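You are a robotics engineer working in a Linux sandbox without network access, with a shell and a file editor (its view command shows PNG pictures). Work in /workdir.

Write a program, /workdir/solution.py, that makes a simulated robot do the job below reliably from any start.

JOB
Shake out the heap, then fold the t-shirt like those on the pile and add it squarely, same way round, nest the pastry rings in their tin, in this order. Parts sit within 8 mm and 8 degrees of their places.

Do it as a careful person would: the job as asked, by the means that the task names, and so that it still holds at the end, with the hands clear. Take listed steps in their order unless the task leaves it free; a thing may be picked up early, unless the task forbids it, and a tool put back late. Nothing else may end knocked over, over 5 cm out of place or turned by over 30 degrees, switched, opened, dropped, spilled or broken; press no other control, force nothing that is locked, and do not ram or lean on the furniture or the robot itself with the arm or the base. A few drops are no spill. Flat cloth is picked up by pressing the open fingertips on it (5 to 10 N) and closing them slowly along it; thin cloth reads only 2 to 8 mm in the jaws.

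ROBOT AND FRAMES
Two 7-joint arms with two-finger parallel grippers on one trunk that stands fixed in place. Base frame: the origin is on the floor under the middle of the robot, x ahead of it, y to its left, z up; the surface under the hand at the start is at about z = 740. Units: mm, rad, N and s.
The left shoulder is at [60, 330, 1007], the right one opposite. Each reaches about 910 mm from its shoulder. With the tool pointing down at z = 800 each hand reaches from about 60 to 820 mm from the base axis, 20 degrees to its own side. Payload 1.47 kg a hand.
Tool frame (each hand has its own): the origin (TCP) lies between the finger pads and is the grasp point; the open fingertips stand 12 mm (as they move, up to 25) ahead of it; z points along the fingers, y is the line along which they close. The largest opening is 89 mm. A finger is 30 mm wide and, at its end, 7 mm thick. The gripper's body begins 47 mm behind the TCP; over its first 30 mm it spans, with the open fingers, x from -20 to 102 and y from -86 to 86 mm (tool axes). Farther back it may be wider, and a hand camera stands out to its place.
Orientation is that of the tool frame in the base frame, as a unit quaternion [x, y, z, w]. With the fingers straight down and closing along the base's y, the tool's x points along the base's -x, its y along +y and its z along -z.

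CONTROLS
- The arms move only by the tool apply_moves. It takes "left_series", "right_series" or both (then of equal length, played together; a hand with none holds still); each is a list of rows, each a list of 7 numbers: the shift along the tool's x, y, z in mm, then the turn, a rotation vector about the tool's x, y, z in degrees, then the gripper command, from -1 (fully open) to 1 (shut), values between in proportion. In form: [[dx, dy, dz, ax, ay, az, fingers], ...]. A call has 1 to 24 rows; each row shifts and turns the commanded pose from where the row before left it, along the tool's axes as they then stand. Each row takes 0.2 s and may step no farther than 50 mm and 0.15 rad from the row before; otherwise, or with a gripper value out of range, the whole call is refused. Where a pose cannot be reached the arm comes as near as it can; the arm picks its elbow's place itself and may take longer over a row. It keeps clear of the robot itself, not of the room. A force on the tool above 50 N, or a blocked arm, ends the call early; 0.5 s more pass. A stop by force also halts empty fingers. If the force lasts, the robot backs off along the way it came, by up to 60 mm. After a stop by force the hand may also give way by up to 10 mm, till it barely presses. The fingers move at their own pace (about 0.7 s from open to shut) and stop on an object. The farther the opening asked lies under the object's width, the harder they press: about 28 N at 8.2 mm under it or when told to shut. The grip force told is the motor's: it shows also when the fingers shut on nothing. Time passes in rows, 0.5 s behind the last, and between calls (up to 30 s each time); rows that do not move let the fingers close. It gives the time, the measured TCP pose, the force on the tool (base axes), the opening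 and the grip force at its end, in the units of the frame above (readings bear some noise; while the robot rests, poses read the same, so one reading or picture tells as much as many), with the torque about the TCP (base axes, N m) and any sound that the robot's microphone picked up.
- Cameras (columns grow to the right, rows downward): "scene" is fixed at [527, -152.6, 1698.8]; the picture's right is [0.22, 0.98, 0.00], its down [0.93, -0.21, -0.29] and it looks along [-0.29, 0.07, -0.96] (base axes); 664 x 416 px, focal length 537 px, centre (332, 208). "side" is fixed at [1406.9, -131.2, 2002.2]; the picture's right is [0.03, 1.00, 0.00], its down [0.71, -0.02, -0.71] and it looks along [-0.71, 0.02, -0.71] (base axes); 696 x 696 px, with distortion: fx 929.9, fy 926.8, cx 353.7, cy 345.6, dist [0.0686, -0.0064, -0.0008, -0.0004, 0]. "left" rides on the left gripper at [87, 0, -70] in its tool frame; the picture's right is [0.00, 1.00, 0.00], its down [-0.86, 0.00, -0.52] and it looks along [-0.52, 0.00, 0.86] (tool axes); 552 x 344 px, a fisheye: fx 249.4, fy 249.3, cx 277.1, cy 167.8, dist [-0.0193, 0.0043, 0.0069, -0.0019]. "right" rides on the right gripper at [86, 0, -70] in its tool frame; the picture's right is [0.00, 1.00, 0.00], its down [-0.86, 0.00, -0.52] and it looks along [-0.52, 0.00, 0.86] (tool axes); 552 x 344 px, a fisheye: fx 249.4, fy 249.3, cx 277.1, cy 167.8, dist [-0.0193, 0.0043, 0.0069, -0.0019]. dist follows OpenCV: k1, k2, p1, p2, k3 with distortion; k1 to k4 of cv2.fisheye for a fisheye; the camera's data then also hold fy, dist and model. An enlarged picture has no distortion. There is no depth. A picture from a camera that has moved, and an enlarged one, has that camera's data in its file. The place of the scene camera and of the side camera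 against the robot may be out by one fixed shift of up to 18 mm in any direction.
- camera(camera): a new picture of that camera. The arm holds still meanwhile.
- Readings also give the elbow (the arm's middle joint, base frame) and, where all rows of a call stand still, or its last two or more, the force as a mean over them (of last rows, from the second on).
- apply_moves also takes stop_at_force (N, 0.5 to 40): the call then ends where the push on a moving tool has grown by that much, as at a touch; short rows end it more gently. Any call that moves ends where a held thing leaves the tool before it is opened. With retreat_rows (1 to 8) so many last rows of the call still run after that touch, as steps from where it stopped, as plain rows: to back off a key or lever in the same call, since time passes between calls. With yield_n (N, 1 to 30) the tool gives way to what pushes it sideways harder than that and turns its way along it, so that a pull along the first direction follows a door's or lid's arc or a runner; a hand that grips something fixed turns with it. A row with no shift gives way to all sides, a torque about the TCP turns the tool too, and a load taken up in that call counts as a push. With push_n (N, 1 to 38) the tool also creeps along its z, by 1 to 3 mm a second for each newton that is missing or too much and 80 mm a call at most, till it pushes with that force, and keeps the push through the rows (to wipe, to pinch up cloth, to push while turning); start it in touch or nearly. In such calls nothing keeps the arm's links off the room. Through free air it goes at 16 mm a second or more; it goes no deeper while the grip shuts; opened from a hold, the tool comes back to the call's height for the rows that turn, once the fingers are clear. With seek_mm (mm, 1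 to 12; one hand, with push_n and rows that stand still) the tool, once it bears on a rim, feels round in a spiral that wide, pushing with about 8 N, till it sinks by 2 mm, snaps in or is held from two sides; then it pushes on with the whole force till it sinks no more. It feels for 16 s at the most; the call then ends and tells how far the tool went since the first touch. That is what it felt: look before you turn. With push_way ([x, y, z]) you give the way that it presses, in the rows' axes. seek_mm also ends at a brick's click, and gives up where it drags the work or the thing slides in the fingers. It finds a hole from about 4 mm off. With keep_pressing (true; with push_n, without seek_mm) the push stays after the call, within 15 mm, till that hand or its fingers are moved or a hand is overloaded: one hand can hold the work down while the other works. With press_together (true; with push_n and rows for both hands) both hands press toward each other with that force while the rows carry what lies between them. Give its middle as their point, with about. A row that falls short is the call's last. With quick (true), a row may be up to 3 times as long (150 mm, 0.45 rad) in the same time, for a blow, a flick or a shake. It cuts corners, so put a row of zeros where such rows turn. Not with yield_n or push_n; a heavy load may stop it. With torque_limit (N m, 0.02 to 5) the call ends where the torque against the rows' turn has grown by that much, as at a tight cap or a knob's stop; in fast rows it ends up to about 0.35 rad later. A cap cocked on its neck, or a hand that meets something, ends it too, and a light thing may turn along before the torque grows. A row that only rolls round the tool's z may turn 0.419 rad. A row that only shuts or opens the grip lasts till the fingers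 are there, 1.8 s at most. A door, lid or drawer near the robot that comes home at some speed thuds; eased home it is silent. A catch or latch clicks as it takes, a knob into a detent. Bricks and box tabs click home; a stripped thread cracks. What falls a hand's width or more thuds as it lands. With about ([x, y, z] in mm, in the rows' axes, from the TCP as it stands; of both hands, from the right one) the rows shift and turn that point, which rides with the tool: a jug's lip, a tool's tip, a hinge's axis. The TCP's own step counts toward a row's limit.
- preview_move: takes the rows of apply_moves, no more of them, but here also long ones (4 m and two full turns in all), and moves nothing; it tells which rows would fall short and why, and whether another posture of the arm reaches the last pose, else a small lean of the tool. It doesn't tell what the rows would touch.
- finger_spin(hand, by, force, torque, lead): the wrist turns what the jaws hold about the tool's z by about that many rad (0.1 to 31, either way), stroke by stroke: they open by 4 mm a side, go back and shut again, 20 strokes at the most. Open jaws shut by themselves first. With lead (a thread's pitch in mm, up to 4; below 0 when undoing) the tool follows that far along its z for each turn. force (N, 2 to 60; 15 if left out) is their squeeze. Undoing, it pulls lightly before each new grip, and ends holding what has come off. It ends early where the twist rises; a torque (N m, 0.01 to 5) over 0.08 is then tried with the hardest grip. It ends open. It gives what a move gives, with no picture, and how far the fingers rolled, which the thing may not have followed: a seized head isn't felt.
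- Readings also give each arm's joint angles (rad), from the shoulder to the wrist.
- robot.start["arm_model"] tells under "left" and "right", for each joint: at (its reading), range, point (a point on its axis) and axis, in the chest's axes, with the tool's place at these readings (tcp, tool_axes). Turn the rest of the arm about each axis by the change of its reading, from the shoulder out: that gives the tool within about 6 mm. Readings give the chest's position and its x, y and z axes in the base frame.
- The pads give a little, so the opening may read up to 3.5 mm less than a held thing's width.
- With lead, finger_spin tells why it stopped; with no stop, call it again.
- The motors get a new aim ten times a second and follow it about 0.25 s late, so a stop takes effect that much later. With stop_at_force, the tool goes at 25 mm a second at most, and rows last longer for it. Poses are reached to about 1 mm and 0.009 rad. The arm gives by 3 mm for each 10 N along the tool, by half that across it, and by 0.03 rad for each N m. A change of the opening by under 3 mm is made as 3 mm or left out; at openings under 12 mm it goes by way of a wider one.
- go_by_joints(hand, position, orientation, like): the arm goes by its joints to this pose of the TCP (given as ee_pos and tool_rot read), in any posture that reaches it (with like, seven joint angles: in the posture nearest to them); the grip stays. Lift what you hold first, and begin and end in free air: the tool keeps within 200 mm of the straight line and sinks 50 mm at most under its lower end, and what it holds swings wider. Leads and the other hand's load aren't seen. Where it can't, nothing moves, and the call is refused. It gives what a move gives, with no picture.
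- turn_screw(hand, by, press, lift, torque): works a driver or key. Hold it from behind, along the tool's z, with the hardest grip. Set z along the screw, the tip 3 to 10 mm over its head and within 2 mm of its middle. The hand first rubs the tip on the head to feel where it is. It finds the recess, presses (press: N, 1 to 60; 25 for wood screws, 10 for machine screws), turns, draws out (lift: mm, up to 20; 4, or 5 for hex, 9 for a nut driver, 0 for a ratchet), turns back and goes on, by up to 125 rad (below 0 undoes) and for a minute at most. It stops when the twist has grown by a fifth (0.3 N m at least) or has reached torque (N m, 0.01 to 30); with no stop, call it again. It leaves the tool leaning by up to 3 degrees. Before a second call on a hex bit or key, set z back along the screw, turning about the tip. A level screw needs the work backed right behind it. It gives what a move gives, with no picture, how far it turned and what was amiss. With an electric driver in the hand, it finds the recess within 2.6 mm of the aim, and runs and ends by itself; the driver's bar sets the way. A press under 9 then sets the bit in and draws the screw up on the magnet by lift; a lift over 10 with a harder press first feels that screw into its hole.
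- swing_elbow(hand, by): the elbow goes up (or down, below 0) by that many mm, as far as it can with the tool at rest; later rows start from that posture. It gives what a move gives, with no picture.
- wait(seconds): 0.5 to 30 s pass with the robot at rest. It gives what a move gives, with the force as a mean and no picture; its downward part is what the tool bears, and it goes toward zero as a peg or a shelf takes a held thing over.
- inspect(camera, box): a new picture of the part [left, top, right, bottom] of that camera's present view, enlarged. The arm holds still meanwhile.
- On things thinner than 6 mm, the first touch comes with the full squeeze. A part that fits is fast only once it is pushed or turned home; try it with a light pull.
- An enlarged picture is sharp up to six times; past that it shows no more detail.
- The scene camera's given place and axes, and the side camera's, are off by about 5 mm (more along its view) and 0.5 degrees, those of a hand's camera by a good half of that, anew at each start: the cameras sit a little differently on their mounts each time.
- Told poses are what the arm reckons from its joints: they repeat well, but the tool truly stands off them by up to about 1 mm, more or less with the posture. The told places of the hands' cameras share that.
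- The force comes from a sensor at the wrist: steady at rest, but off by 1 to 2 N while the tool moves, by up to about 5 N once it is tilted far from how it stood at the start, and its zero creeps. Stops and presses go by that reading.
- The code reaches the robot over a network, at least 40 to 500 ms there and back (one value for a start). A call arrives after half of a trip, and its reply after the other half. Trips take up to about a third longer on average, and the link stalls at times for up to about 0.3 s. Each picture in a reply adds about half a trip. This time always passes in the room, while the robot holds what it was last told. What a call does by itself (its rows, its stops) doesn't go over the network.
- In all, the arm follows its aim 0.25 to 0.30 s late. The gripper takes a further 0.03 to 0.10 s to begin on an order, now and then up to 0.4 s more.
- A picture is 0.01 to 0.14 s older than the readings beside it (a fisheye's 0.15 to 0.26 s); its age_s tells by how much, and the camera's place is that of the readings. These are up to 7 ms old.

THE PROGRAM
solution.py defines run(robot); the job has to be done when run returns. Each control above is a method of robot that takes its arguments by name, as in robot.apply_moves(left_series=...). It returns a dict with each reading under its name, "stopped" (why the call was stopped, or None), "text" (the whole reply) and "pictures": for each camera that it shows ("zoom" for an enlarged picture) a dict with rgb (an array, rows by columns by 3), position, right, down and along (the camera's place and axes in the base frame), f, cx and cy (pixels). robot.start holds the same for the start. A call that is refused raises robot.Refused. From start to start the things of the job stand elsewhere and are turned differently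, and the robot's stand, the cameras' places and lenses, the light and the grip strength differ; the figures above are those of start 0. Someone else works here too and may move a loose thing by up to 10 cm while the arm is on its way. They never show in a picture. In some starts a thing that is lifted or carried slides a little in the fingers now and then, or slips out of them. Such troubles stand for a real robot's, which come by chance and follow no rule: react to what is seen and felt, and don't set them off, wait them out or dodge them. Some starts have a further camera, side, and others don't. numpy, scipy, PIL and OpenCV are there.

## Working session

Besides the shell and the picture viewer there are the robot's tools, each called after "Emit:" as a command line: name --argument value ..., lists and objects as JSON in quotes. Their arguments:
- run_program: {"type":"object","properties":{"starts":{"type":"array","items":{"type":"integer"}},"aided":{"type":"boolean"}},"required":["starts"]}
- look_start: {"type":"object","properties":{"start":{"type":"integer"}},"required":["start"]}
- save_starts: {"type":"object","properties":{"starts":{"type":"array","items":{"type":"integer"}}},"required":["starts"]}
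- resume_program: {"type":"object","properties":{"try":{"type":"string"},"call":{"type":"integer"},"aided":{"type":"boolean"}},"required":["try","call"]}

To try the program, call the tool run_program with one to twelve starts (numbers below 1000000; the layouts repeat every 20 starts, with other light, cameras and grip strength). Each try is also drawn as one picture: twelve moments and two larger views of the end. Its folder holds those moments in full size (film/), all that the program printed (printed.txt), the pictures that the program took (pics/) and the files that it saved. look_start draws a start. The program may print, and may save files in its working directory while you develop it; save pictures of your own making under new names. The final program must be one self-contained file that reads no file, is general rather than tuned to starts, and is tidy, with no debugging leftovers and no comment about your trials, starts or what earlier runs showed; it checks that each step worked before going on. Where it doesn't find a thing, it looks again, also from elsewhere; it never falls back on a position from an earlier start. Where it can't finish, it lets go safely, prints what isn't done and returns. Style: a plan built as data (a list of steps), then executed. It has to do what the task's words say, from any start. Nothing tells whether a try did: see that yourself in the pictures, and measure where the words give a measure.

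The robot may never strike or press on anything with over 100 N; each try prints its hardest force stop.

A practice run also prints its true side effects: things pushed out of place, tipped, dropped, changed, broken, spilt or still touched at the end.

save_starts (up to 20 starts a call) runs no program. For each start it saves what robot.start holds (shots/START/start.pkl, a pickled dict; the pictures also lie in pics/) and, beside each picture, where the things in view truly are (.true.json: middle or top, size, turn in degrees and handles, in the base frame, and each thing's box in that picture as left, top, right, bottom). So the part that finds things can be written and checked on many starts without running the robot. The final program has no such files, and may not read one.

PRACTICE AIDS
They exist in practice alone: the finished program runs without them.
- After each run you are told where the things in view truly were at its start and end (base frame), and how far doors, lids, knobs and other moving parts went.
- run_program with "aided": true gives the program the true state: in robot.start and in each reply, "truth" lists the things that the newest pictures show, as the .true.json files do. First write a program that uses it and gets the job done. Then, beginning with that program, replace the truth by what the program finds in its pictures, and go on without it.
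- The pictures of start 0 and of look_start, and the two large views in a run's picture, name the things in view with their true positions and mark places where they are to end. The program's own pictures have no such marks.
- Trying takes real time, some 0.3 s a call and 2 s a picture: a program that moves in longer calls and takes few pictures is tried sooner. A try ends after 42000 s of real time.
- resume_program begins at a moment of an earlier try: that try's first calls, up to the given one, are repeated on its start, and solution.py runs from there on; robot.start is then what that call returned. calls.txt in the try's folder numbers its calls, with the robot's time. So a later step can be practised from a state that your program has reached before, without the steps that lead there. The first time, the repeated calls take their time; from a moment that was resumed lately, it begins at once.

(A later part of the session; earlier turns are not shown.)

View /tmp/m.png

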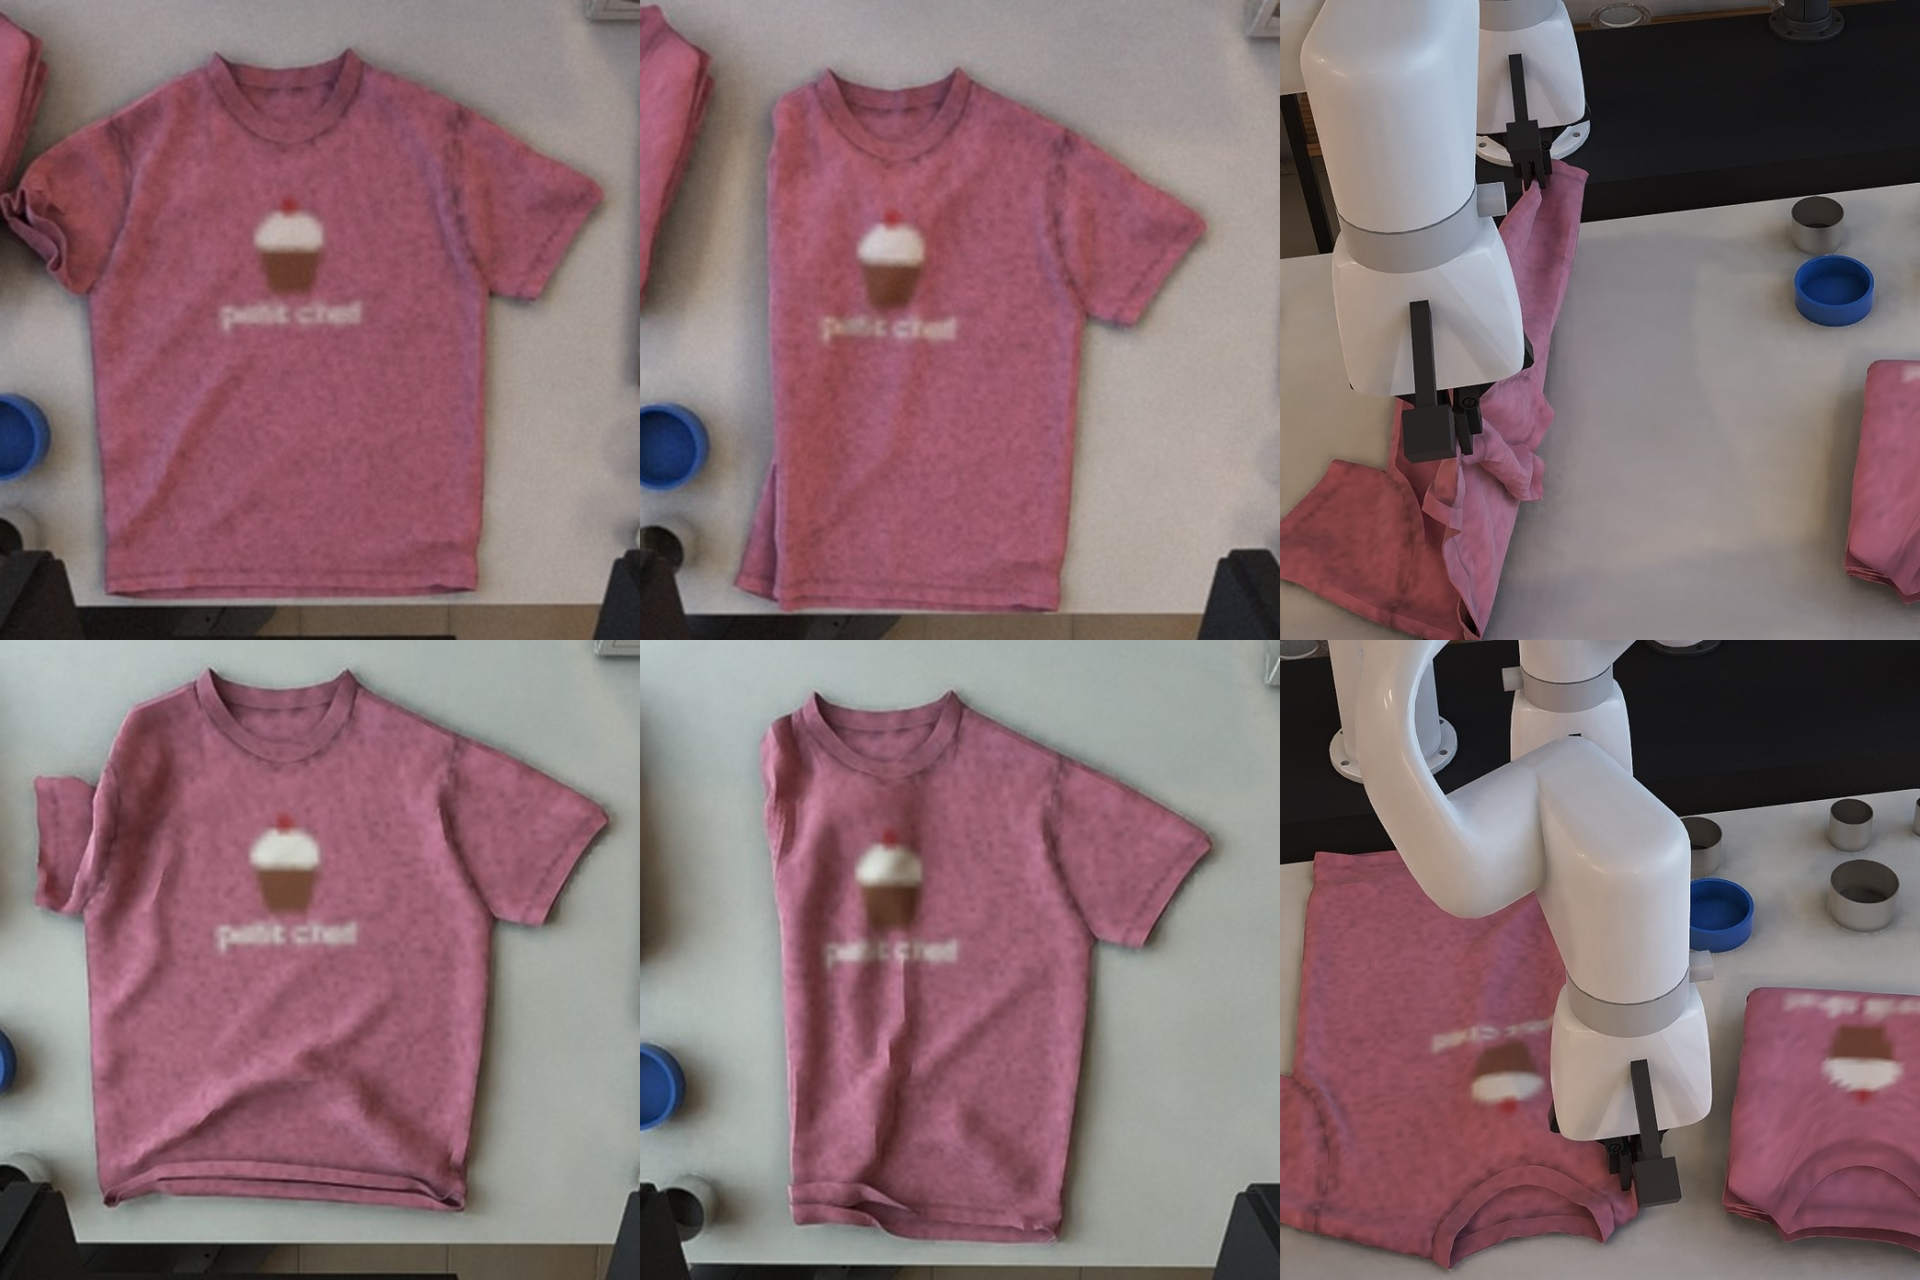

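```bash
cd /workdir; ls runs/007_start5 runs/008_start7; sed -n 1,32p exp009.py; grep -h -e "^U[LR]" -e "^O[RL]" -e "^OR" -e "variant" runs/009_start*/log.txt | cut -c1-110 | head -70
```

```text
runs/007_start5:
calls.txt
film.png
log.txt
printed.txt
solution.py

runs/008_start7:
calls.txt
film.png
log.txt
printed.txt
solution.py
import sys, traceback, pickle; sys.path.insert(0, '/workdir')
from core import *
from devlog import *
L, R = 'left', 'right'
def run(robot):
    S = start_number(); spy = Spy(robot); a = Arms(spy); V = S % 7; keep = []
    def shot(hand, tag, box=(147, 3, 407, 263)):
        p = a.call('inspect', camera=hand, box=list(box))['pictures']['zoom']
        keep.append((tag, p, dict(spy.truth), a.place(hand), a.frame(hand).as_quat())); pickle.dump(keep, open('keep.pkl', 'wb'))
    def tip(xy, z, spin, lean): return to(at(xy, z) - TIP * tool_frame(spin, lean).apply(UP), spin, lean, 10)
    try:
        a.take_posture(R, viewpoint((470, -370), 560, 0.)); a.take_posture(L, viewpoint((370, 60), 460, -45.))
        shot(L, 'survey')
        sp, ln = [(-80, 45), (-80, 35), (-80, 22), (0, 0), (0, 0), (-60, 35), (-80, 55)][V]
        lean = ln * unit(sp)
        a.move({R: tip((655, -215), 950, 0, (0, 0))}, step=100)
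        if V == 4: a.call('swing_elbow', hand=R, by=-90); log('elbow', a.read['right_elbow'])
        seq = [('UL0', (262, -215), 830, (655, -215), 830), ('UL1', (262, -215), 765, (655, -215), 765), ('UL2', (262, -350), 900, (655, -350), 900),
               ('UL3', (262, -175), 765, (655, -215), 765), ('UR0', (262, -365), 830, (655, -400), 830), ('UR1', (262, -365), 765, (655, -400), 765),
               ('UR2', (262, -230), 900, (655, -265), 900), ('OR1', (250, -445), 765, (655, -520), 765), ('OR2', (250, -390), 810, (655, -400), 900),
               ('OL1', (250, -185), 765, (655, -130), 830)]
        for name, pl, zl, pr, zr in seq:
            ok = a.move({L: tip(pl, zl, sp, lean), R: tip(pr, zr, 0, (0, 0))})
            log(name, ok, 'missL', length(a.place(L) - tip(pl, zl, sp, lean)[:3]), 'missR', length(a.place(R) - tip(pr, zr, 0, (0, 0))[:3]), a.read['right_elbow'])
        a.move({L: to([330, 20, 950], -45, (0, 0)), R: to([655, -450, 950])}, step=100)
        a.move({R: to([690, -430, 775], 0, (0, 0), 36)}, step=60)
        p = a.pose[R][:3].copy(); t0 = spy.t
        gaps, jig, wait = [([0], 0, 2), ([24, 12, 0], 0, 2), ([24, 12, 0], 1.2, 2), ([28, 20, 12, 0, 0], 2., 3), ([0, 0, 0, 0], 1.2, 3), ([22, 0], .3, 1), ([30, 24, 18, 12, 0, 0], .6, 2)][V]
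        a.move({R: to(), 'rows': wait}, *[{R: to(p + np.array([jig * (1 - i % 2), 0, 0]), gap=g)} for i, g in enumerate(gaps)], push_n=8)
        log('PINCH', gaps, jig, wait, 'took', spy.t - t0, a.place(R), a.opening(R), a.read['right_wrist_force'])
        for g in (20, 36, 55, 75):
            a.move({R: to([690, -430, 772], gap=g), 'rows': 3}); a.move({R: to(), 'rows': 6}, push_n=8); log('TOUCH', g, a.place(R), a.read['right_wrist_force'])
UL0 True missL 1.0 missR 3.2 [263.0, -313.1, 1224.0]
UL1 True missL 0.7 missR 1.0 [283.0, -310.9, 1203.1]
UL2 True missL 1.2 missR 2.1 [236.0, -350.0, 1245.9]
UL3 True missL 0.6 missR 2.9 [280.9, -312.0, 1205.1]
UR0 False missL 38.2 missR 0.8 [253.1, -366.9, 1230.0]
UR1 False missL 2.2 missR 23.1 [267.9, -362.0, 1218.0]
UR2 True missL 1.9 missR 2.6 [239.0, -322.1, 1244.9]
OR1 False missL 140.5 missR 127.2 [247.0, -482.1, 1182.1]
OR2 False missL 46.3 missR 38.1 [239.9, -474.8, 1195.1]
OL1 True missL 1.8 missR 1.2 [309.1, -369.9, 1164.9]
UL0 True missL 0.8 missR 3.8 [264.1, -310.9, 1223.0]
UL1 True missL 0.8 missR 1.6 [282.0, -309.0, 1204.0]
UL2 True missL 1.1 missR 0.8 [235.8, -348.0, 1245.9]
UL3 True missL 1.5 missR 1.4 [281.9, -308.0, 1205.1]
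UR0 True missL 1.0 missR 1.4 [255.0, -365.0, 1229.0]
UR1 True missL 0.9 missR 1.7 [275.1, -369.1, 1208.9]
UR2 True missL 0.4 missR 1.4 [239.1, -325.0, 1244.1]
OR1 True missL 0.6 missR 2.3 [279.8, -410.9, 1191.1]
OR2 True missL 1.3 missR 1.8 [237.9, -362.8, 1244.0]
OL1 True missL 0.5 missR 1.2 [274.0, -280.0, 1208.0]
UL0 True missL 1.4 missR 2.9 [263.9, -311.0, 1222.8]
UL1 True missL 0.5 missR 1.0 [282.0, -308.0, 1203.8]
UL2 True missL 0.5 missR 1.9 [237.9, -348.0, 1245.0]
UL3 True missL 1.7 missR 2.0 [280.8, -308.0, 1204.9]
UR0 True missL 0.7 missR 2.1 [253.9, -365.1, 1230.0]
UR1 True missL 0.2 missR 1.8 [275.0, -368.8, 1208.8]
UR2 True missL 1.0 missR 1.7 [239.8, -324.9, 1243.8]
OR1 False missL 96.0 missR 85.3 [275.1, -321.1, 1213.0]
OR2 True missL 1.0 missR 0.7 [244.1, -312.0, 1240.0]
OL1 True missL 1.2 missR 2.3 [255.1, -228.1, 1207.1]
UL0 True missL 2.1 missR 3.3 [263.0, -313.0, 1224.0]
UL1 True missL 0.8 missR 0.7 [282.9, -309.9, 1203.9]
UL2 True missL 3.2 missR 0.7 [236.0, -349.1, 1246.1]
UL3 True missL 2.1 missR 2.6 [283.1, -308.9, 1203.1]
UR0 True missL 1.0 missR 2.0 [254.8, -364.9, 1229.0]
UR1 True missL 0.3 missR 0.9 [273.9, -370.1, 1209.9]
UR2 True missL 1.1 missR 1.4 [239.9, -326.0, 1244.0]
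OR1 False missL 36.3 missR 59.9 [277.8, -345.9, 1208.9]
OR2 True missL 1.8 missR 1.6 [241.9, -325.9, 1242.9]
OL1 True missL 1.4 missR 2.7 [261.0, -244.9, 1210.0]
UL0 True missL 1.8 missR 0.6 [305.9, -457.0, 1115.9]
UL1 True missL 1.4 missR 0.6 [314.2, -462.0, 1089.1]
UL2 False missL 51.6 missR 35.7 [265.9, -501.9, 1136.1]
UL3 True missL 1.3 missR 3.3 [312.9, -462.9, 1090.1]
UR0 False missL 30.6 missR 2.7 [251.1, -530.0, 1117.0]
UR1 False missL 57.7 missR 59.1 [250.1, -529.8, 1119.0]
UR2 True missL 3.4 missR 2.4 [282.1, -471.0, 1146.9]
OR1 False missL 209.2 missR 207.9 [264.9, -506.0, 1131.9]
OR2 False missL 132.0 missR 48.3 [255.9, -511.1, 1138.1]
OL1 True missL 0.8 missR 2.0 [328.1, -404.0, 1112.8]
UL0 True missL 0.3 missR 2.5 [262.8, -312.9, 1224.2]
UL1 True missL 0.6 missR 0.7 [283.0, -308.9, 1203.8]
UL2 False missL 36.8 missR 1.3 [236.9, -348.9, 1246.0]
UL3 True missL 1.2 missR 1.7 [282.1, -309.1, 1205.0]
UR0 False missL 27.8 missR 1.2 [254.2, -366.8, 1229.8]
UR1 False missL 60.8 missR 51.3 [258.0, -367.0, 1226.0]
UR2 True missL 0.4 missR 1.3 [240.0, -326.1, 1244.1]
OR1 False missL 138.1 missR 126.1 [256.0, -367.9, 1228.0]
OR2 False missL 66.1 missR 39.0 [245.0, -363.9, 1236.9]
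OL1 True missL 0.8 missR 2.0 [270.9, -281.2, 1211.1]
UL0 True missL 1.7 missR 3.1 [263.0, -310.8, 1224.1]
UL1 True missL 0.7 missR 1.0 [282.9, -310.1, 1204.1]
UL2 True missL 1.0 missR 1.8 [235.1, -349.0, 1246.8]
UL3 True missL 0.7 missR 1.9 [281.8, -309.0, 1204.1]
UR0 True missL 1.7 missR 2.2 [254.9, -366.3, 1228.9]
UR1 True missL 1.3 missR 1.6 [274.1, -370.1, 1210.0]
UR2 True missL 1.0 missR 2.0 [240.0, -326.2, 1243.8]
OR1 False missL 89.1 missR 84.3 [246.1, -488.0, 1176.9]
OR2 False missL 18.4 missR 71.2 [243.0, -478.9, 1189.1]
OL1 True missL 2.0 missR 1.8 [307.9, -365.0, 1168.9]
```

View /workdir/runs/007_start5/film.png

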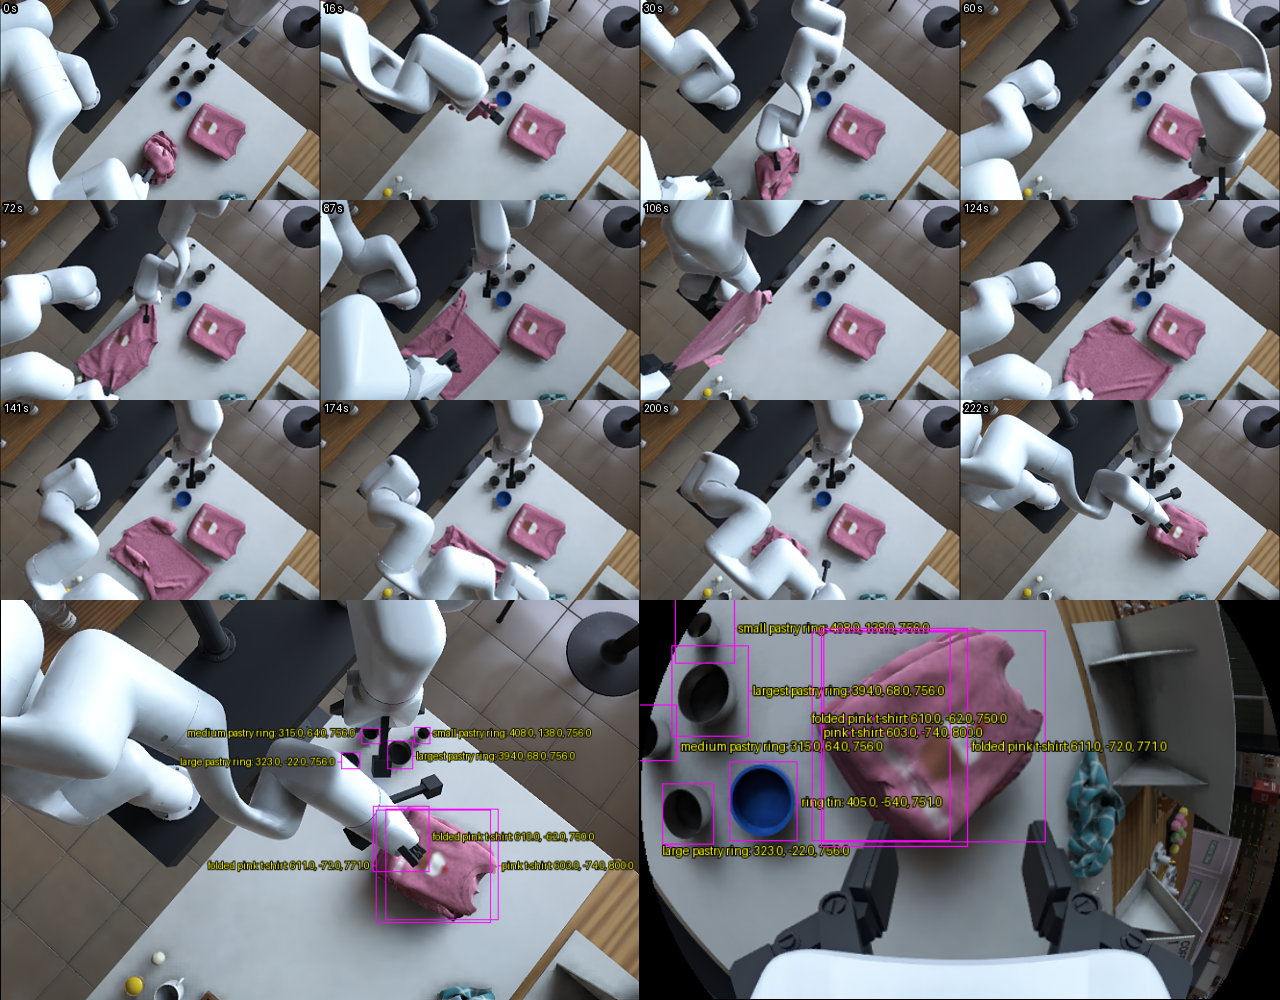

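```bash
cd /workdir; cat > pinches.py <<'E'
import sys,re,json,numpy as np
for r in sys.argv[1:]:
    L=open(f'runs/{r}/log.txt').read().split('\n'); C=None; out=[]; k=0
    for i,l in enumerate(L):
        if l.startswith('     truth'): C=np.array(json.loads(l[11:])['own_corners'])[:,:2]
        if 'KEEP' in l: k=int(l.split()[1])
        if l.startswith('STEP'): out.append('|'+l.split()[1][:9]+'@'+l.split()[-1].split('.')[0])
        if 'STOP' in l: out.append('STOP')
        if 'push_n' in l:
            s=f'{k}:'
            for m in L[i+1:i+3]:
                g=re.match(r'\s+(left|right) \d+ (\[.*?\]).*open (\S+) q (\[.*\])',m)
                if g:
                    p=np.array(json.loads(g[2]))[:2]; d=np.linalg.norm(C-p,axis=1); n=d.argmin(); q=json.loads(g[4])
                    s+=f"{g[1][0].upper()}{'HHSS'[n]}{n}+{d[n]:.0f}({g[3]}){'!' if abs(q[2])>1 else ''}"
            out.append(s)
    print(r,' '.join(out))
E
python3 pinches.py 011_start{14,15,16,17,18,19,20}; grep -B1 -A3 "STOP" runs/011_start14/log.txt | cut -c1-200 | head; for s in 14 15 16 17 18 19 20; do grep HEM runs/011_start$s/log.txt | head -3; done
```

```text
011_start14 |survey@0 |shake_hea@8 |take_a_co@23 2:LS3+68(5.2) |take_the_@36 3:RH1+23(2.8) |spread_ti@52 4:RS2+20(4.4) STOP |take_a_co@73 |take_the_@73 5:LS3+73(6.4) |spread_ti@93 6:RH1+20(5.2) 7:LS3+60(8.8)RH1+42(4.8) 8:LS3+61(4.8)RH1+28(2.4)! 9:RH1+30(3.6) |take_a_co@173 |take_the_@173 10:RH1+33(4.8) |spread_ti@191 11:RH1+54(4.8) 12:RH1+23(5.2) 13:RH1+9(5.2)!
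011_start15 |survey@0 |shake_hea@8 |take_a_co@22 2:LH0+10(6.5) |take_the_@38 3:RS2+21(4.4) |spread_ti@54 4:LH0+20(7.1)RS2+28(6.8) 5:LH0+88(4.1)RS2+39(4.8)! |lay_flat@122 6:LH0+43(4.1)RH1+20(5.6) |turn_face@147 |fold_left@147 7:LH0+67(6.5)RS3+62(5.6) |fold_righ@170 12:LH1+55(2.7)RS2+116(6.5) |fold_onto@194 18:LS3+148(6.0)RH1+116(7.1)
011_start16 |survey@0 |shake_hea@7 |take_a_co@22 2:LS3+13(5.1) |take_the_@32 3:RH1+10(8.6) |spread_ti@47 |lay_flat@60 4:LH0+14(2.3)RH1+21(7.0) |lay_flat@80 5:LH0+20(5.9)RH1+4(7.0) |lay_flat@98 6:LH0+15(3.5)RH1+1(6.6) |lay_flat@117 7:LH0+14(4.7)RH1+11(3.1)
011_start17 |survey@0 |shake_hea@7 |take_a_co@19 2:LS2+25(4.1) |take_the_@31 3:RH0+16(7.7) |spread_ti@47 4:LS2+49(4.8)RS3+15(6.5) |lay_flat@80 5:LH1+22(2.4)RH0+21(4.3) |turn_face@100 6:LH1+21(5.3)RS2+89(4.3) |lay_flat@120 7:LH0+21(4.3)RH1+24(5.3)! |lay_flat@140 8:LH0+25(4.8)RH1+23(6.5) |lay_flat@158 9:LH0+17(6.5)RH1+21(7.2)
011_start18 |survey@0 |shake_hea@7 |take_a_co@18 2:LS2+72(7.0) |take_the_@33 3:RH1+10(4.8) |spread_ti@48 4:RS2+13(4.5) |lay_flat@81 5:LH0+17(4.8)RH1+19(6.4) |turn_face@105 |fold_left@105 6:LH0+70(6.1)RS3+92(3.5) |fold_righ@121
011_start19 |survey@0 |shake_hea@8 |take_a_co@20 2:LS3+3(5.3) |take_the_@32 3:RH1+18(4.8) |spread_ti@48 4:RS2+16(4.5) |lay_flat@79 5:LH0+25(5.3)RH1+30(3.6) |turn_face@100 |fold_left@100 6:LH0+76(4.5)RS3+131(3.9) |fold_righ@120
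011_start20 |survey@0 |shake_hea@8 |take_a_co@22 2:LS2+62(6.8) |take_the_@34 3:RH1+14(3.6) |spread_ti@50 4:LS3+14(4.8)RH1+14(4.1) 5:RS2+15(4.4) |lay_flat@104 6:LH0+21(4.4)RH1+25(6.5)! |take_a_co@119 |take_the_@119 7:RS2+16(4.4) |spread_ti@140 8:RH1+138(4.4) 9:RS2+19(3.2) 10:RH1+130(4.4)! 11:RS2+38(7.1) |take_a_co@207 |take_the_@207 12:RS2+16(4.4) |spread_ti@226 13:RH1+134(4.1) 14:RS2+14(3.6)
     right 14 [492.6, -424.9, 768.7] F [-0.2, -1.3, 7.5] open 4.4 q [-0.5, 0.3, 0.3, 2.3, -0.2, 0.5, 0.5]
#26 apply_moves 133s t=73.5 {'quick': True} STOP stopped in row 11 (left hand): the held thing left the tool; the commanded pose is now the measured one
     left 16 [508.9, -158.6, 1221.1] F [-0.2, 0.2, -0.1] open 0.0 q [0.7, 0.4, 0.2, 0.9, -0.1, 1.3, -0.1]
     right 16 [499.6, -578.9, 1215.7] F [-0.1, 0.4, -0.1] open 4.4 q [-0.6, 0.2, 0.2, 1.1, -0.0, 1.8, -0.5]
     text: left joints allow a turn about the tool's z of: [3.142, -3.316] | right joints allow a turn about the tool's z of: [3.491, -2.618] | stopped in row 11 (left hand): the held thing left the t
HEM seen False true False [406.0, -206.0] [510.0, -436.0] 23.0
HEM seen False true False [290.0, -144.0] [506.0, -434.0] 36.0
HEM seen False true False [258.0, -148.0] [438.0, -368.0] 35.0
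HEM seen False true False [272.0, -130.0] [398.0, -344.0] 29.0
HEM seen False true False [290.0, -204.0] [402.0, -368.0] 32.0
HEM seen True true True [502.0, -190.0] [426.0, -468.0] -18.0
HEM seen False true True [460.0, -358.0] [272.0, -586.0] -37.0
HEM seen False true True [236.0, -458.0] [252.0, -160.0] 177.0
HEM seen True true True [244.0, -454.0] [242.0, -154.0] 180.0
HEM seen False true False [272.0, -148.0] [408.0, -286.0] 39.0
HEM seen True true True [550.0, -238.0] [496.0, -546.0] -10.0
HEM seen False true True [270.0, -136.0] [536.0, -148.0] 89.0
HEM seen False true False [390.0, -216.0] [498.0, -418.0] 29.0
HEM seen True true True [588.0, -222.0] [516.0, -522.0] -12.0
HEM seen False true False [512.0, -294.0] [540.0, -522.0] 11.0
HEM seen True true True [524.0, -198.0] [536.0, -514.0] 2.0
HEM seen True true False [310.0, -112.0] [520.0, -364.0] 40.0
HEM seen False true False [496.0, -304.0] [516.0, -536.0] 9.0
HEM seen True true True [566.0, -264.0] [536.0, -572.0] -5.0
```

```bash
cd /workdir; ls; wc -l src/*.py; cat build.sh
```

```text
__pycache__
build.sh
core.py
dev.py
devlog.py
devwrap.py
dry.py
exp004.py
exp007.py
exp008.py
exp009.py
fake.py
kin.py
lib.py
mont.py
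pics
pinches.py
runs
rv.py
shots
sol.py
solution.py
src
start0
viz
wrap010k.py
wrap011.py
  207 src/a_motion.py
  108 src/b_vision.py
  338 src/c_shirt.py
   37 src/z_plan.py
  690 total
#!/bin/bash
# joins src/*.py into sol.py (the self-contained program)
cd /workdir; cat src/[a-z]_*.py > sol.py; python3 -c "import sol"
```

```bash
cd /workdir; cat src/a_motion.py
```

```text
from collections import namedtuple

import cv2
import numpy as np
from scipy import ndimage
from scipy.spatial.transform import Rotation

LEFT, RIGHT = HANDS = ('left', 'right')
OTHER = {LEFT: RIGHT, RIGHT: LEFT}
SIDE = {LEFT: 1, RIGHT: -1}
SHOULDER = {hand: np.array([60., 330. * SIDE[hand], 1007.]) for hand in HANDS}
CAMERA_ON_TOOL = np.array([86.5, 0., -70.])
FULL_GAP = 88.7
TABLE = 740.
TIP = 24.
UP = np.array([0., 0., 1.])
FAST, BRISK = 125., 80.
AREA_X, AREA_Y = (222., 720.), (-580., -115.)
PILE_TOP = 782.
FOLDED = np.array([229., 189.])
HEM_WIDTH, SHIRT_LENGTH, SLEEVE_SPAN = 318., 430., 435.
HALF_WIDTH, HEM_HALF, CHEST, TUCK = 92., 88., 232., 12.
FOLD_GAP, MIDDLE_GAP, LIFT_AHEAD, LIFT_PACE, END_LEAN = 36., 46., 90., 30., 25.
RADII = {1: (95., 155.), -1: (88., 140.)}
RETURN = [[(.75, .5), (.8, .85)], [(.45, .22), (.42, .4)]]
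SLOW_PINCH = False
MOST_SETBACKS = 4
POINTING_DOWN = Rotation.from_euler('x', 180, degrees=True)


def unit(degrees):
    return np.array([np.cos(np.radians(degrees)), np.sin(np.radians(degrees))])


def bearing(v):
    return float(np.degrees(np.arctan2(v[1], v[0])))


def length(v):
    return float(np.linalg.norm(v))


def wrap(angle, around=0., period=360.):
    """The angle plus as many periods as bring it nearest to `around`."""
    return around + (angle - around + period / 2) % period - period / 2


def at(xy, z):
    return np.array([xy[0], xy[1], z], float)


def outward(hand, xy):
    return bearing(np.asarray(xy)[:2] - SHOULDER[hand][:2])


def tool_frame(spin, lean):
    """Fingers down, camera toward the bearing `spin`, then the fingers tipped toward `lean` (degrees)."""
    tip = Rotation.from_rotvec([lean[1], -lean[0], 0.], degrees=True)
    return tip * Rotation.from_euler('z', spin, degrees=True) * POINTING_DOWN


def lean_needed(hand, place, lean=(0., 0.)):
    """How much the tool has to lean outward, on top of `lean`, for the wrist to stay within the arm's length."""
    more = np.arange(0., 80., .5)
    leans = np.radians(np.asarray(lean) + more[:, None] * unit(outward(hand, place)))
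    tilt = np.linalg.norm(leans, axis=1, keepdims=True)
    ways = np.hstack([leans * np.sinc(tilt / np.pi), -np.cos(tilt)])
    wrist = place - 269 * ways - SHOULDER[hand]
    along = (wrist * ways).sum(1)
    across = np.linalg.norm(wrist - along[:, None] * ways, axis=1)
    return float(more[np.argmin(np.maximum(np.hypot(along, across - 76), 634.))])


def to(place=None, spin=None, lean=None, gap=None):
    """A goal for one hand; what is left out stays as it is."""
    nan = float('nan')
    return np.r_[[nan] * 3 if place is None else place, nan if spin is None else spin,
                 [nan] * 2 if lean is None else lean, nan if gap is None else gap].astype(float)


def fingertips(place, spin, lean, gap=None):
    """The goal that puts the tips of the nearly closed fingers at `place`."""
    return to(place - TIP * tool_frame(spin, lean).apply(UP), spin, lean, gap)


PARKED = {LEFT: to([330, 20, 1050], -55, (0, 0)), RIGHT: to([330, -520, 1100], 0, (0, 0))}


class Arms:
    """Moves both hands along paths given in the base frame. A pose is x, y, z, spin, lean (2), gap."""

    def __init__(self, robot):
        self.robot = robot
        self.read = dict(robot.start)
        self.pose = {}
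        for hand in HANDS:
            frame = self.frame(hand)
            way = frame.apply(UP)
            lean = np.degrees(np.arccos(np.clip(-way[2], -1, 1))) * unit(bearing(way))
            spin = bearing((tool_frame(0., lean) * POINTING_DOWN).inv().apply(frame.apply([1., 0., 0.])))
            wrist = outward(hand, self.place(hand)) + SIDE[hand] * np.degrees(self.read[hand + '_joint angles'][6])
            gap = self.opening(hand) if self.read[hand + '_grasp_force'] < 5 else 0.
            self.pose[hand] = to(self.place(hand), wrap(spin, wrist), lean, gap)

    def call(self, name, **arguments):
        reply = getattr(self.robot, name)(**arguments)
        self.read.update(reply)
        return reply

    def place(self, hand):
        return np.array(self.read[hand + '_ee_pos'], float)

    def frame(self, hand):
        return Rotation.from_quat(self.read[hand + '_tool_rot'])

    def opening(self, hand):
        return self.read[hand + '_opening']

    @staticmethod
    def reachable_frame(hand, pose):
        more = lean_needed(hand, pose[:3], pose[4:6])
        return tool_frame(pose[3], pose[4:6] + more * unit(outward(hand, pose)))

    def spread(self, poses, leg, step, turn):
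        """The poses, one per row, that lead from `poses` through a leg at the given pace."""
        goals = {h: np.where(np.isnan(leg.get(h, to())), p, leg.get(h, to())) for h, p in poses.items()}
        share = np.linspace(0, 1, 25)
        cost = np.full(len(share) - 1, 1e-9)
        for h in poses:
            line = poses[h] + share[:, None] * (goals[h] - poses[h])
            frames = Rotation.concatenate([self.reachable_frame(h, p) for p in line])
            cost = np.maximum.reduce([cost, np.linalg.norm(np.diff(line[:, :3], axis=0), axis=1) / step,
                                      (frames[:-1].inv() * frames[1:]).magnitude() / turn])
        rows = max(leg.get('rows', 1), int(np.ceil(cost.sum() - 1e-3)))
        stops = np.interp(np.arange(1, rows + 1) / rows, np.r_[0, np.cumsum(cost)] / cost.sum(), share)
        return [{h: poses[h] + s * (goals[h] - poses[h]) for h in poses} for s in stops]

    def move(self, *legs, step=48., **options):
        """Plays legs ({hand: goal}, with 'rows' to slow one down). Tells whether all of them ran."""
        quick = step > 50 or any(leg.get('step', 0) > 50 for leg in legs)
        most_step, most_turn = (149., .448) if quick else (49.8, .149)
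        track = [{h: self.pose[h] for h in HANDS if any(h in leg for leg in legs)}]
        for leg in legs:
            pace = leg.get('step', step)
            track += self.spread(track[-1], leg, pace, min(.4, max(.135, pace / 300)) if quick else .135)
        if quick:
            options['quick'] = True
        for first in range(1, len(track), 24):
            part = track[first:first + 24]
            series = {}
            for h in part[0]:
                place, frame, rows = self.place(h), self.frame(h), []
                for pose in (poses[h] for poses in part):
                    shift = frame.inv().apply(pose[:3] - place)
                    twist = (frame.inv() * self.reachable_frame(h, pose)).as_rotvec()
                    shift *= most_step / max(most_step, length(shift))
                    twist *= most_turn / max(most_turn, length(twist))
                    rows.append([*shift, *np.degrees(twist), np.clip(1 - 2 * pose[6] / FULL_GAP, -1, 1)])
                    place, frame = place + frame.apply(shift), frame * Rotation.from_rotvec(twist)
                series[h + '_series'] = np.round(rows, 5).tolist()
            stopped = self.call('apply_moves', **series, **options)['stopped']
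            if 'push_n' not in options:
                stopped = stopped or any(length(p[:3] - self.place(h)) > 18 for h, p in part[-1].items())
            for h in part[0]:
                if stopped:
                    poses = [poses[h] for poses in track[first - 1:first + 24]]
                    self.pose[h] = min(poses[::-1], key=lambda p: length(p[:3] - self.place(h))).copy()
                else:
                    self.pose[h] = part[-1][h].copy()
                if stopped or 'push_n' in options:
                    self.pose[h][:3] = self.place(h)
            if stopped:
                return False
        return True

    def take_posture(self, hand, goal):
        """Goes to a pose with the elbow up and the wrist unwound."""
        out = outward(hand, goal)
        like = np.radians([-SIDE[hand] * out, -25, 0, 110, 0, 70, SIDE[hand] * (goal[3] - out)])
        self.call('go_by_joints', hand=hand, position=goal[:3].tolist(), like=like.tolist(),
                  orientation=self.reachable_frame(hand, goal).as_quat().tolist())
        self.pose[hand][:6] = goal[:6]


def viewpoint(xy, height, spin):
    """The goal that puts the hand's camera straight over xy, with the fingers out of its view."""
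    lean = 22. * unit(spin)
    return to(at(xy, TABLE + height) - tool_frame(spin, lean).apply(CAMERA_ON_TOOL), spin, lean, FULL_GAP)


def project(picture, points):
    """Pixels of base-frame points in an enlarged (undistorted) picture."""
    d = np.asarray(points, float) - picture['position']
    depth = np.maximum(d @ np.asarray(picture['along']), 1.)
    return np.stack([picture['f'] * (d @ np.asarray(picture['right'])) / depth + picture['cx'],
                     picture['f'] * (d @ np.asarray(picture['down'])) / depth + picture['cy']], -1)


def unproject(picture, pixels, z):
    """Where the rays through pixels meet the level plane at height z."""
    pixels = np.asarray(pixels, float)
    ray = (np.asarray(picture['along']) + (pixels[..., :1] - picture['cx']) / picture['f'] * picture['right']
           + (pixels[..., 1:] - picture['cy']) / picture['f'] * picture['down'])
    origin = np.asarray(picture['position'], float)
    return origin[:2] + ray[..., :2] * (z - origin[2]) / ray[..., 2:]
```

```bash
cd /workdir; cat src/b_vision.py
```

```text
class TopView:
    """A picture redrawn as seen from straight above, on the plane at height z."""
    CELL = 2.
    ORIGIN = np.array([130., -760.])
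    SHAPE = (390, 520)

    def __init__(self, picture, z):
        self.z, self.eye = z, np.asarray(picture['position'], float)
        self.xy = self.ORIGIN + self.CELL * np.stack(np.indices(self.SHAPE), -1)
        pixels = project(picture, np.dstack([self.xy, np.full(self.SHAPE, z)])).astype(np.float32)
        smooth = cv2.GaussianBlur(picture['rgb'].astype(np.float32), (0, 0), 1.)
        self.rgb = cv2.remap(smooth, pixels[..., 0], pixels[..., 1], cv2.INTER_LINEAR) + 8
        red, green, blue = np.moveaxis(self.rgb, -1, 0)
        self.pink = ndimage.binary_opening((red + blue > 2.37 * green) & (red > blue) & (blue > .95 * green))

    def hidden_by(self, corners, top):
        """The cells covered by a block that stands on the table."""
        seen = [self.eye[:2] + (corners - self.eye[:2]) * (self.eye[2] - self.z) / (self.eye[2] - z) for z in (TABLE, top)]
        cells = np.round((np.vstack(seen) - self.ORIGIN) / self.CELL).astype(np.int32)[:, ::-1]
        return cv2.fillConvexPoly(np.zeros(self.SHAPE, np.uint8), cv2.convexHull(cells), 1) > 0

    def patches(self, hidden=False):
        """The patches of cloth, the largest first."""
        pink = self.pink & ~np.asarray(hidden)
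        labels, count = ndimage.label(ndimage.binary_fill_holes(ndimage.binary_closing(pink, iterations=2)))
        found = [labels == k for k in range(1, count + 1)]
        return [Patch(self.xy[mask], self.xy[ndimage.binary_erosion(mask, iterations=3) & ~pink])
                for mask in sorted(found, key=np.sum, reverse=True) if mask.sum() * self.CELL ** 2 > 6000]


class Frame(namedtuple('Frame', 'origin heading')):
    """Axes on the table: `ahead` toward the collar, `left` across."""

    @property
    def ahead(self):
        return unit(self.heading)

    @property
    def left(self):
        return unit(self.heading + 90)

    def local(self, points):
        return (points - self.origin) @ np.array([self.ahead, self.left]).T

    def world(self, ahead, left):
        return self.origin + ahead * self.ahead + left * self.left

    def corners(self, size):
        return np.array([self.world(a * size[0] / 2, b * size[1] / 2) for a in (1, -1) for b in (1, -1)])


class Patch(namedtuple('Patch', 'points printed')):
    """The cells of a piece of cloth, and those among them that show its print."""

    @property
    def area(self):
        return len(self.points) * TopView.CELL ** 2

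    @property
    def face_up(self):
        return len(self.printed) * TopView.CELL ** 2 > 1200

    def box(self):
        """The tightest rectangle: its frame, headed away from the print, and its length and width."""
        middle, size, angle = cv2.minAreaRect(self.points.astype(np.float32))
        if size[0] < size[1]:
            size, angle = size[::-1], angle + 90
        collar = np.array(middle) - self.printed.mean(0) if self.face_up else unit(0)
        return Frame(np.array(middle), wrap(wrap(angle, bearing(collar), 180))), np.array(size) + TopView.CELL

    def inward(self, tip):
        """The way from a point of the outline into the cloth."""
        way = self.points[np.linalg.norm(self.points - tip, axis=1) < 50].mean(0) - tip
        return way / length(way)

    def end(self, toward):
        """The straightest end that faces about the bearing `toward`: its left and right corner, and its bearing."""
        def support(angle):
            reach = self.points @ unit(angle)
            return (reach > reach.max() - 14).sum()
        facing = max(np.arange(toward - 40, toward + 41, 1.), key=support)
        out, left = unit(facing), unit(facing + 90)
        band = self.points[self.points @ out > (self.points @ out).max() - 25]
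        return band[np.argmax(band @ (out + left))], band[np.argmax(band @ (out - left))], facing

    def flank(self, frame, side, stations):
        """How far the cloth reaches out to one side of a frame, at each station along it."""
        local = frame.local(self.points)
        return np.array([np.max(side * local[abs(local[:, 0] - s) < 3, 1], initial=-500.) for s in stations])

    def hem(self, toward):
        """The end that faces `toward`, if it is as wide, as straight and as square as the hem."""
        left, right, facing = self.end(toward)
        width = length(left - right)
        frame = Frame((left + right) / 2, bearing(left - right) - 90)
        sides = [self.flank(frame, side, np.arange(-70, -25, 10)) for side in (1, -1)]
        edge = self.flank(Frame(frame.origin, frame.heading - 90), 1, np.linspace(-.4, .4, 17) * width)
        square = abs(np.median(sides, axis=1) - width / 2).max() < 22 and np.percentile(abs(edge), 80) < 20
        return (left, right, frame.heading) if square and abs(width - HEM_WIDTH) < 32 else None


def straight_line(stations, values):
    """Slope and offset of the line through most of the values."""
    first, second = np.triu_indices(len(stations), 3)
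    slope = np.median((values[second] - values[first]) / (stations[second] - stations[first]))
    return slope, np.median(values - slope * stations)
```

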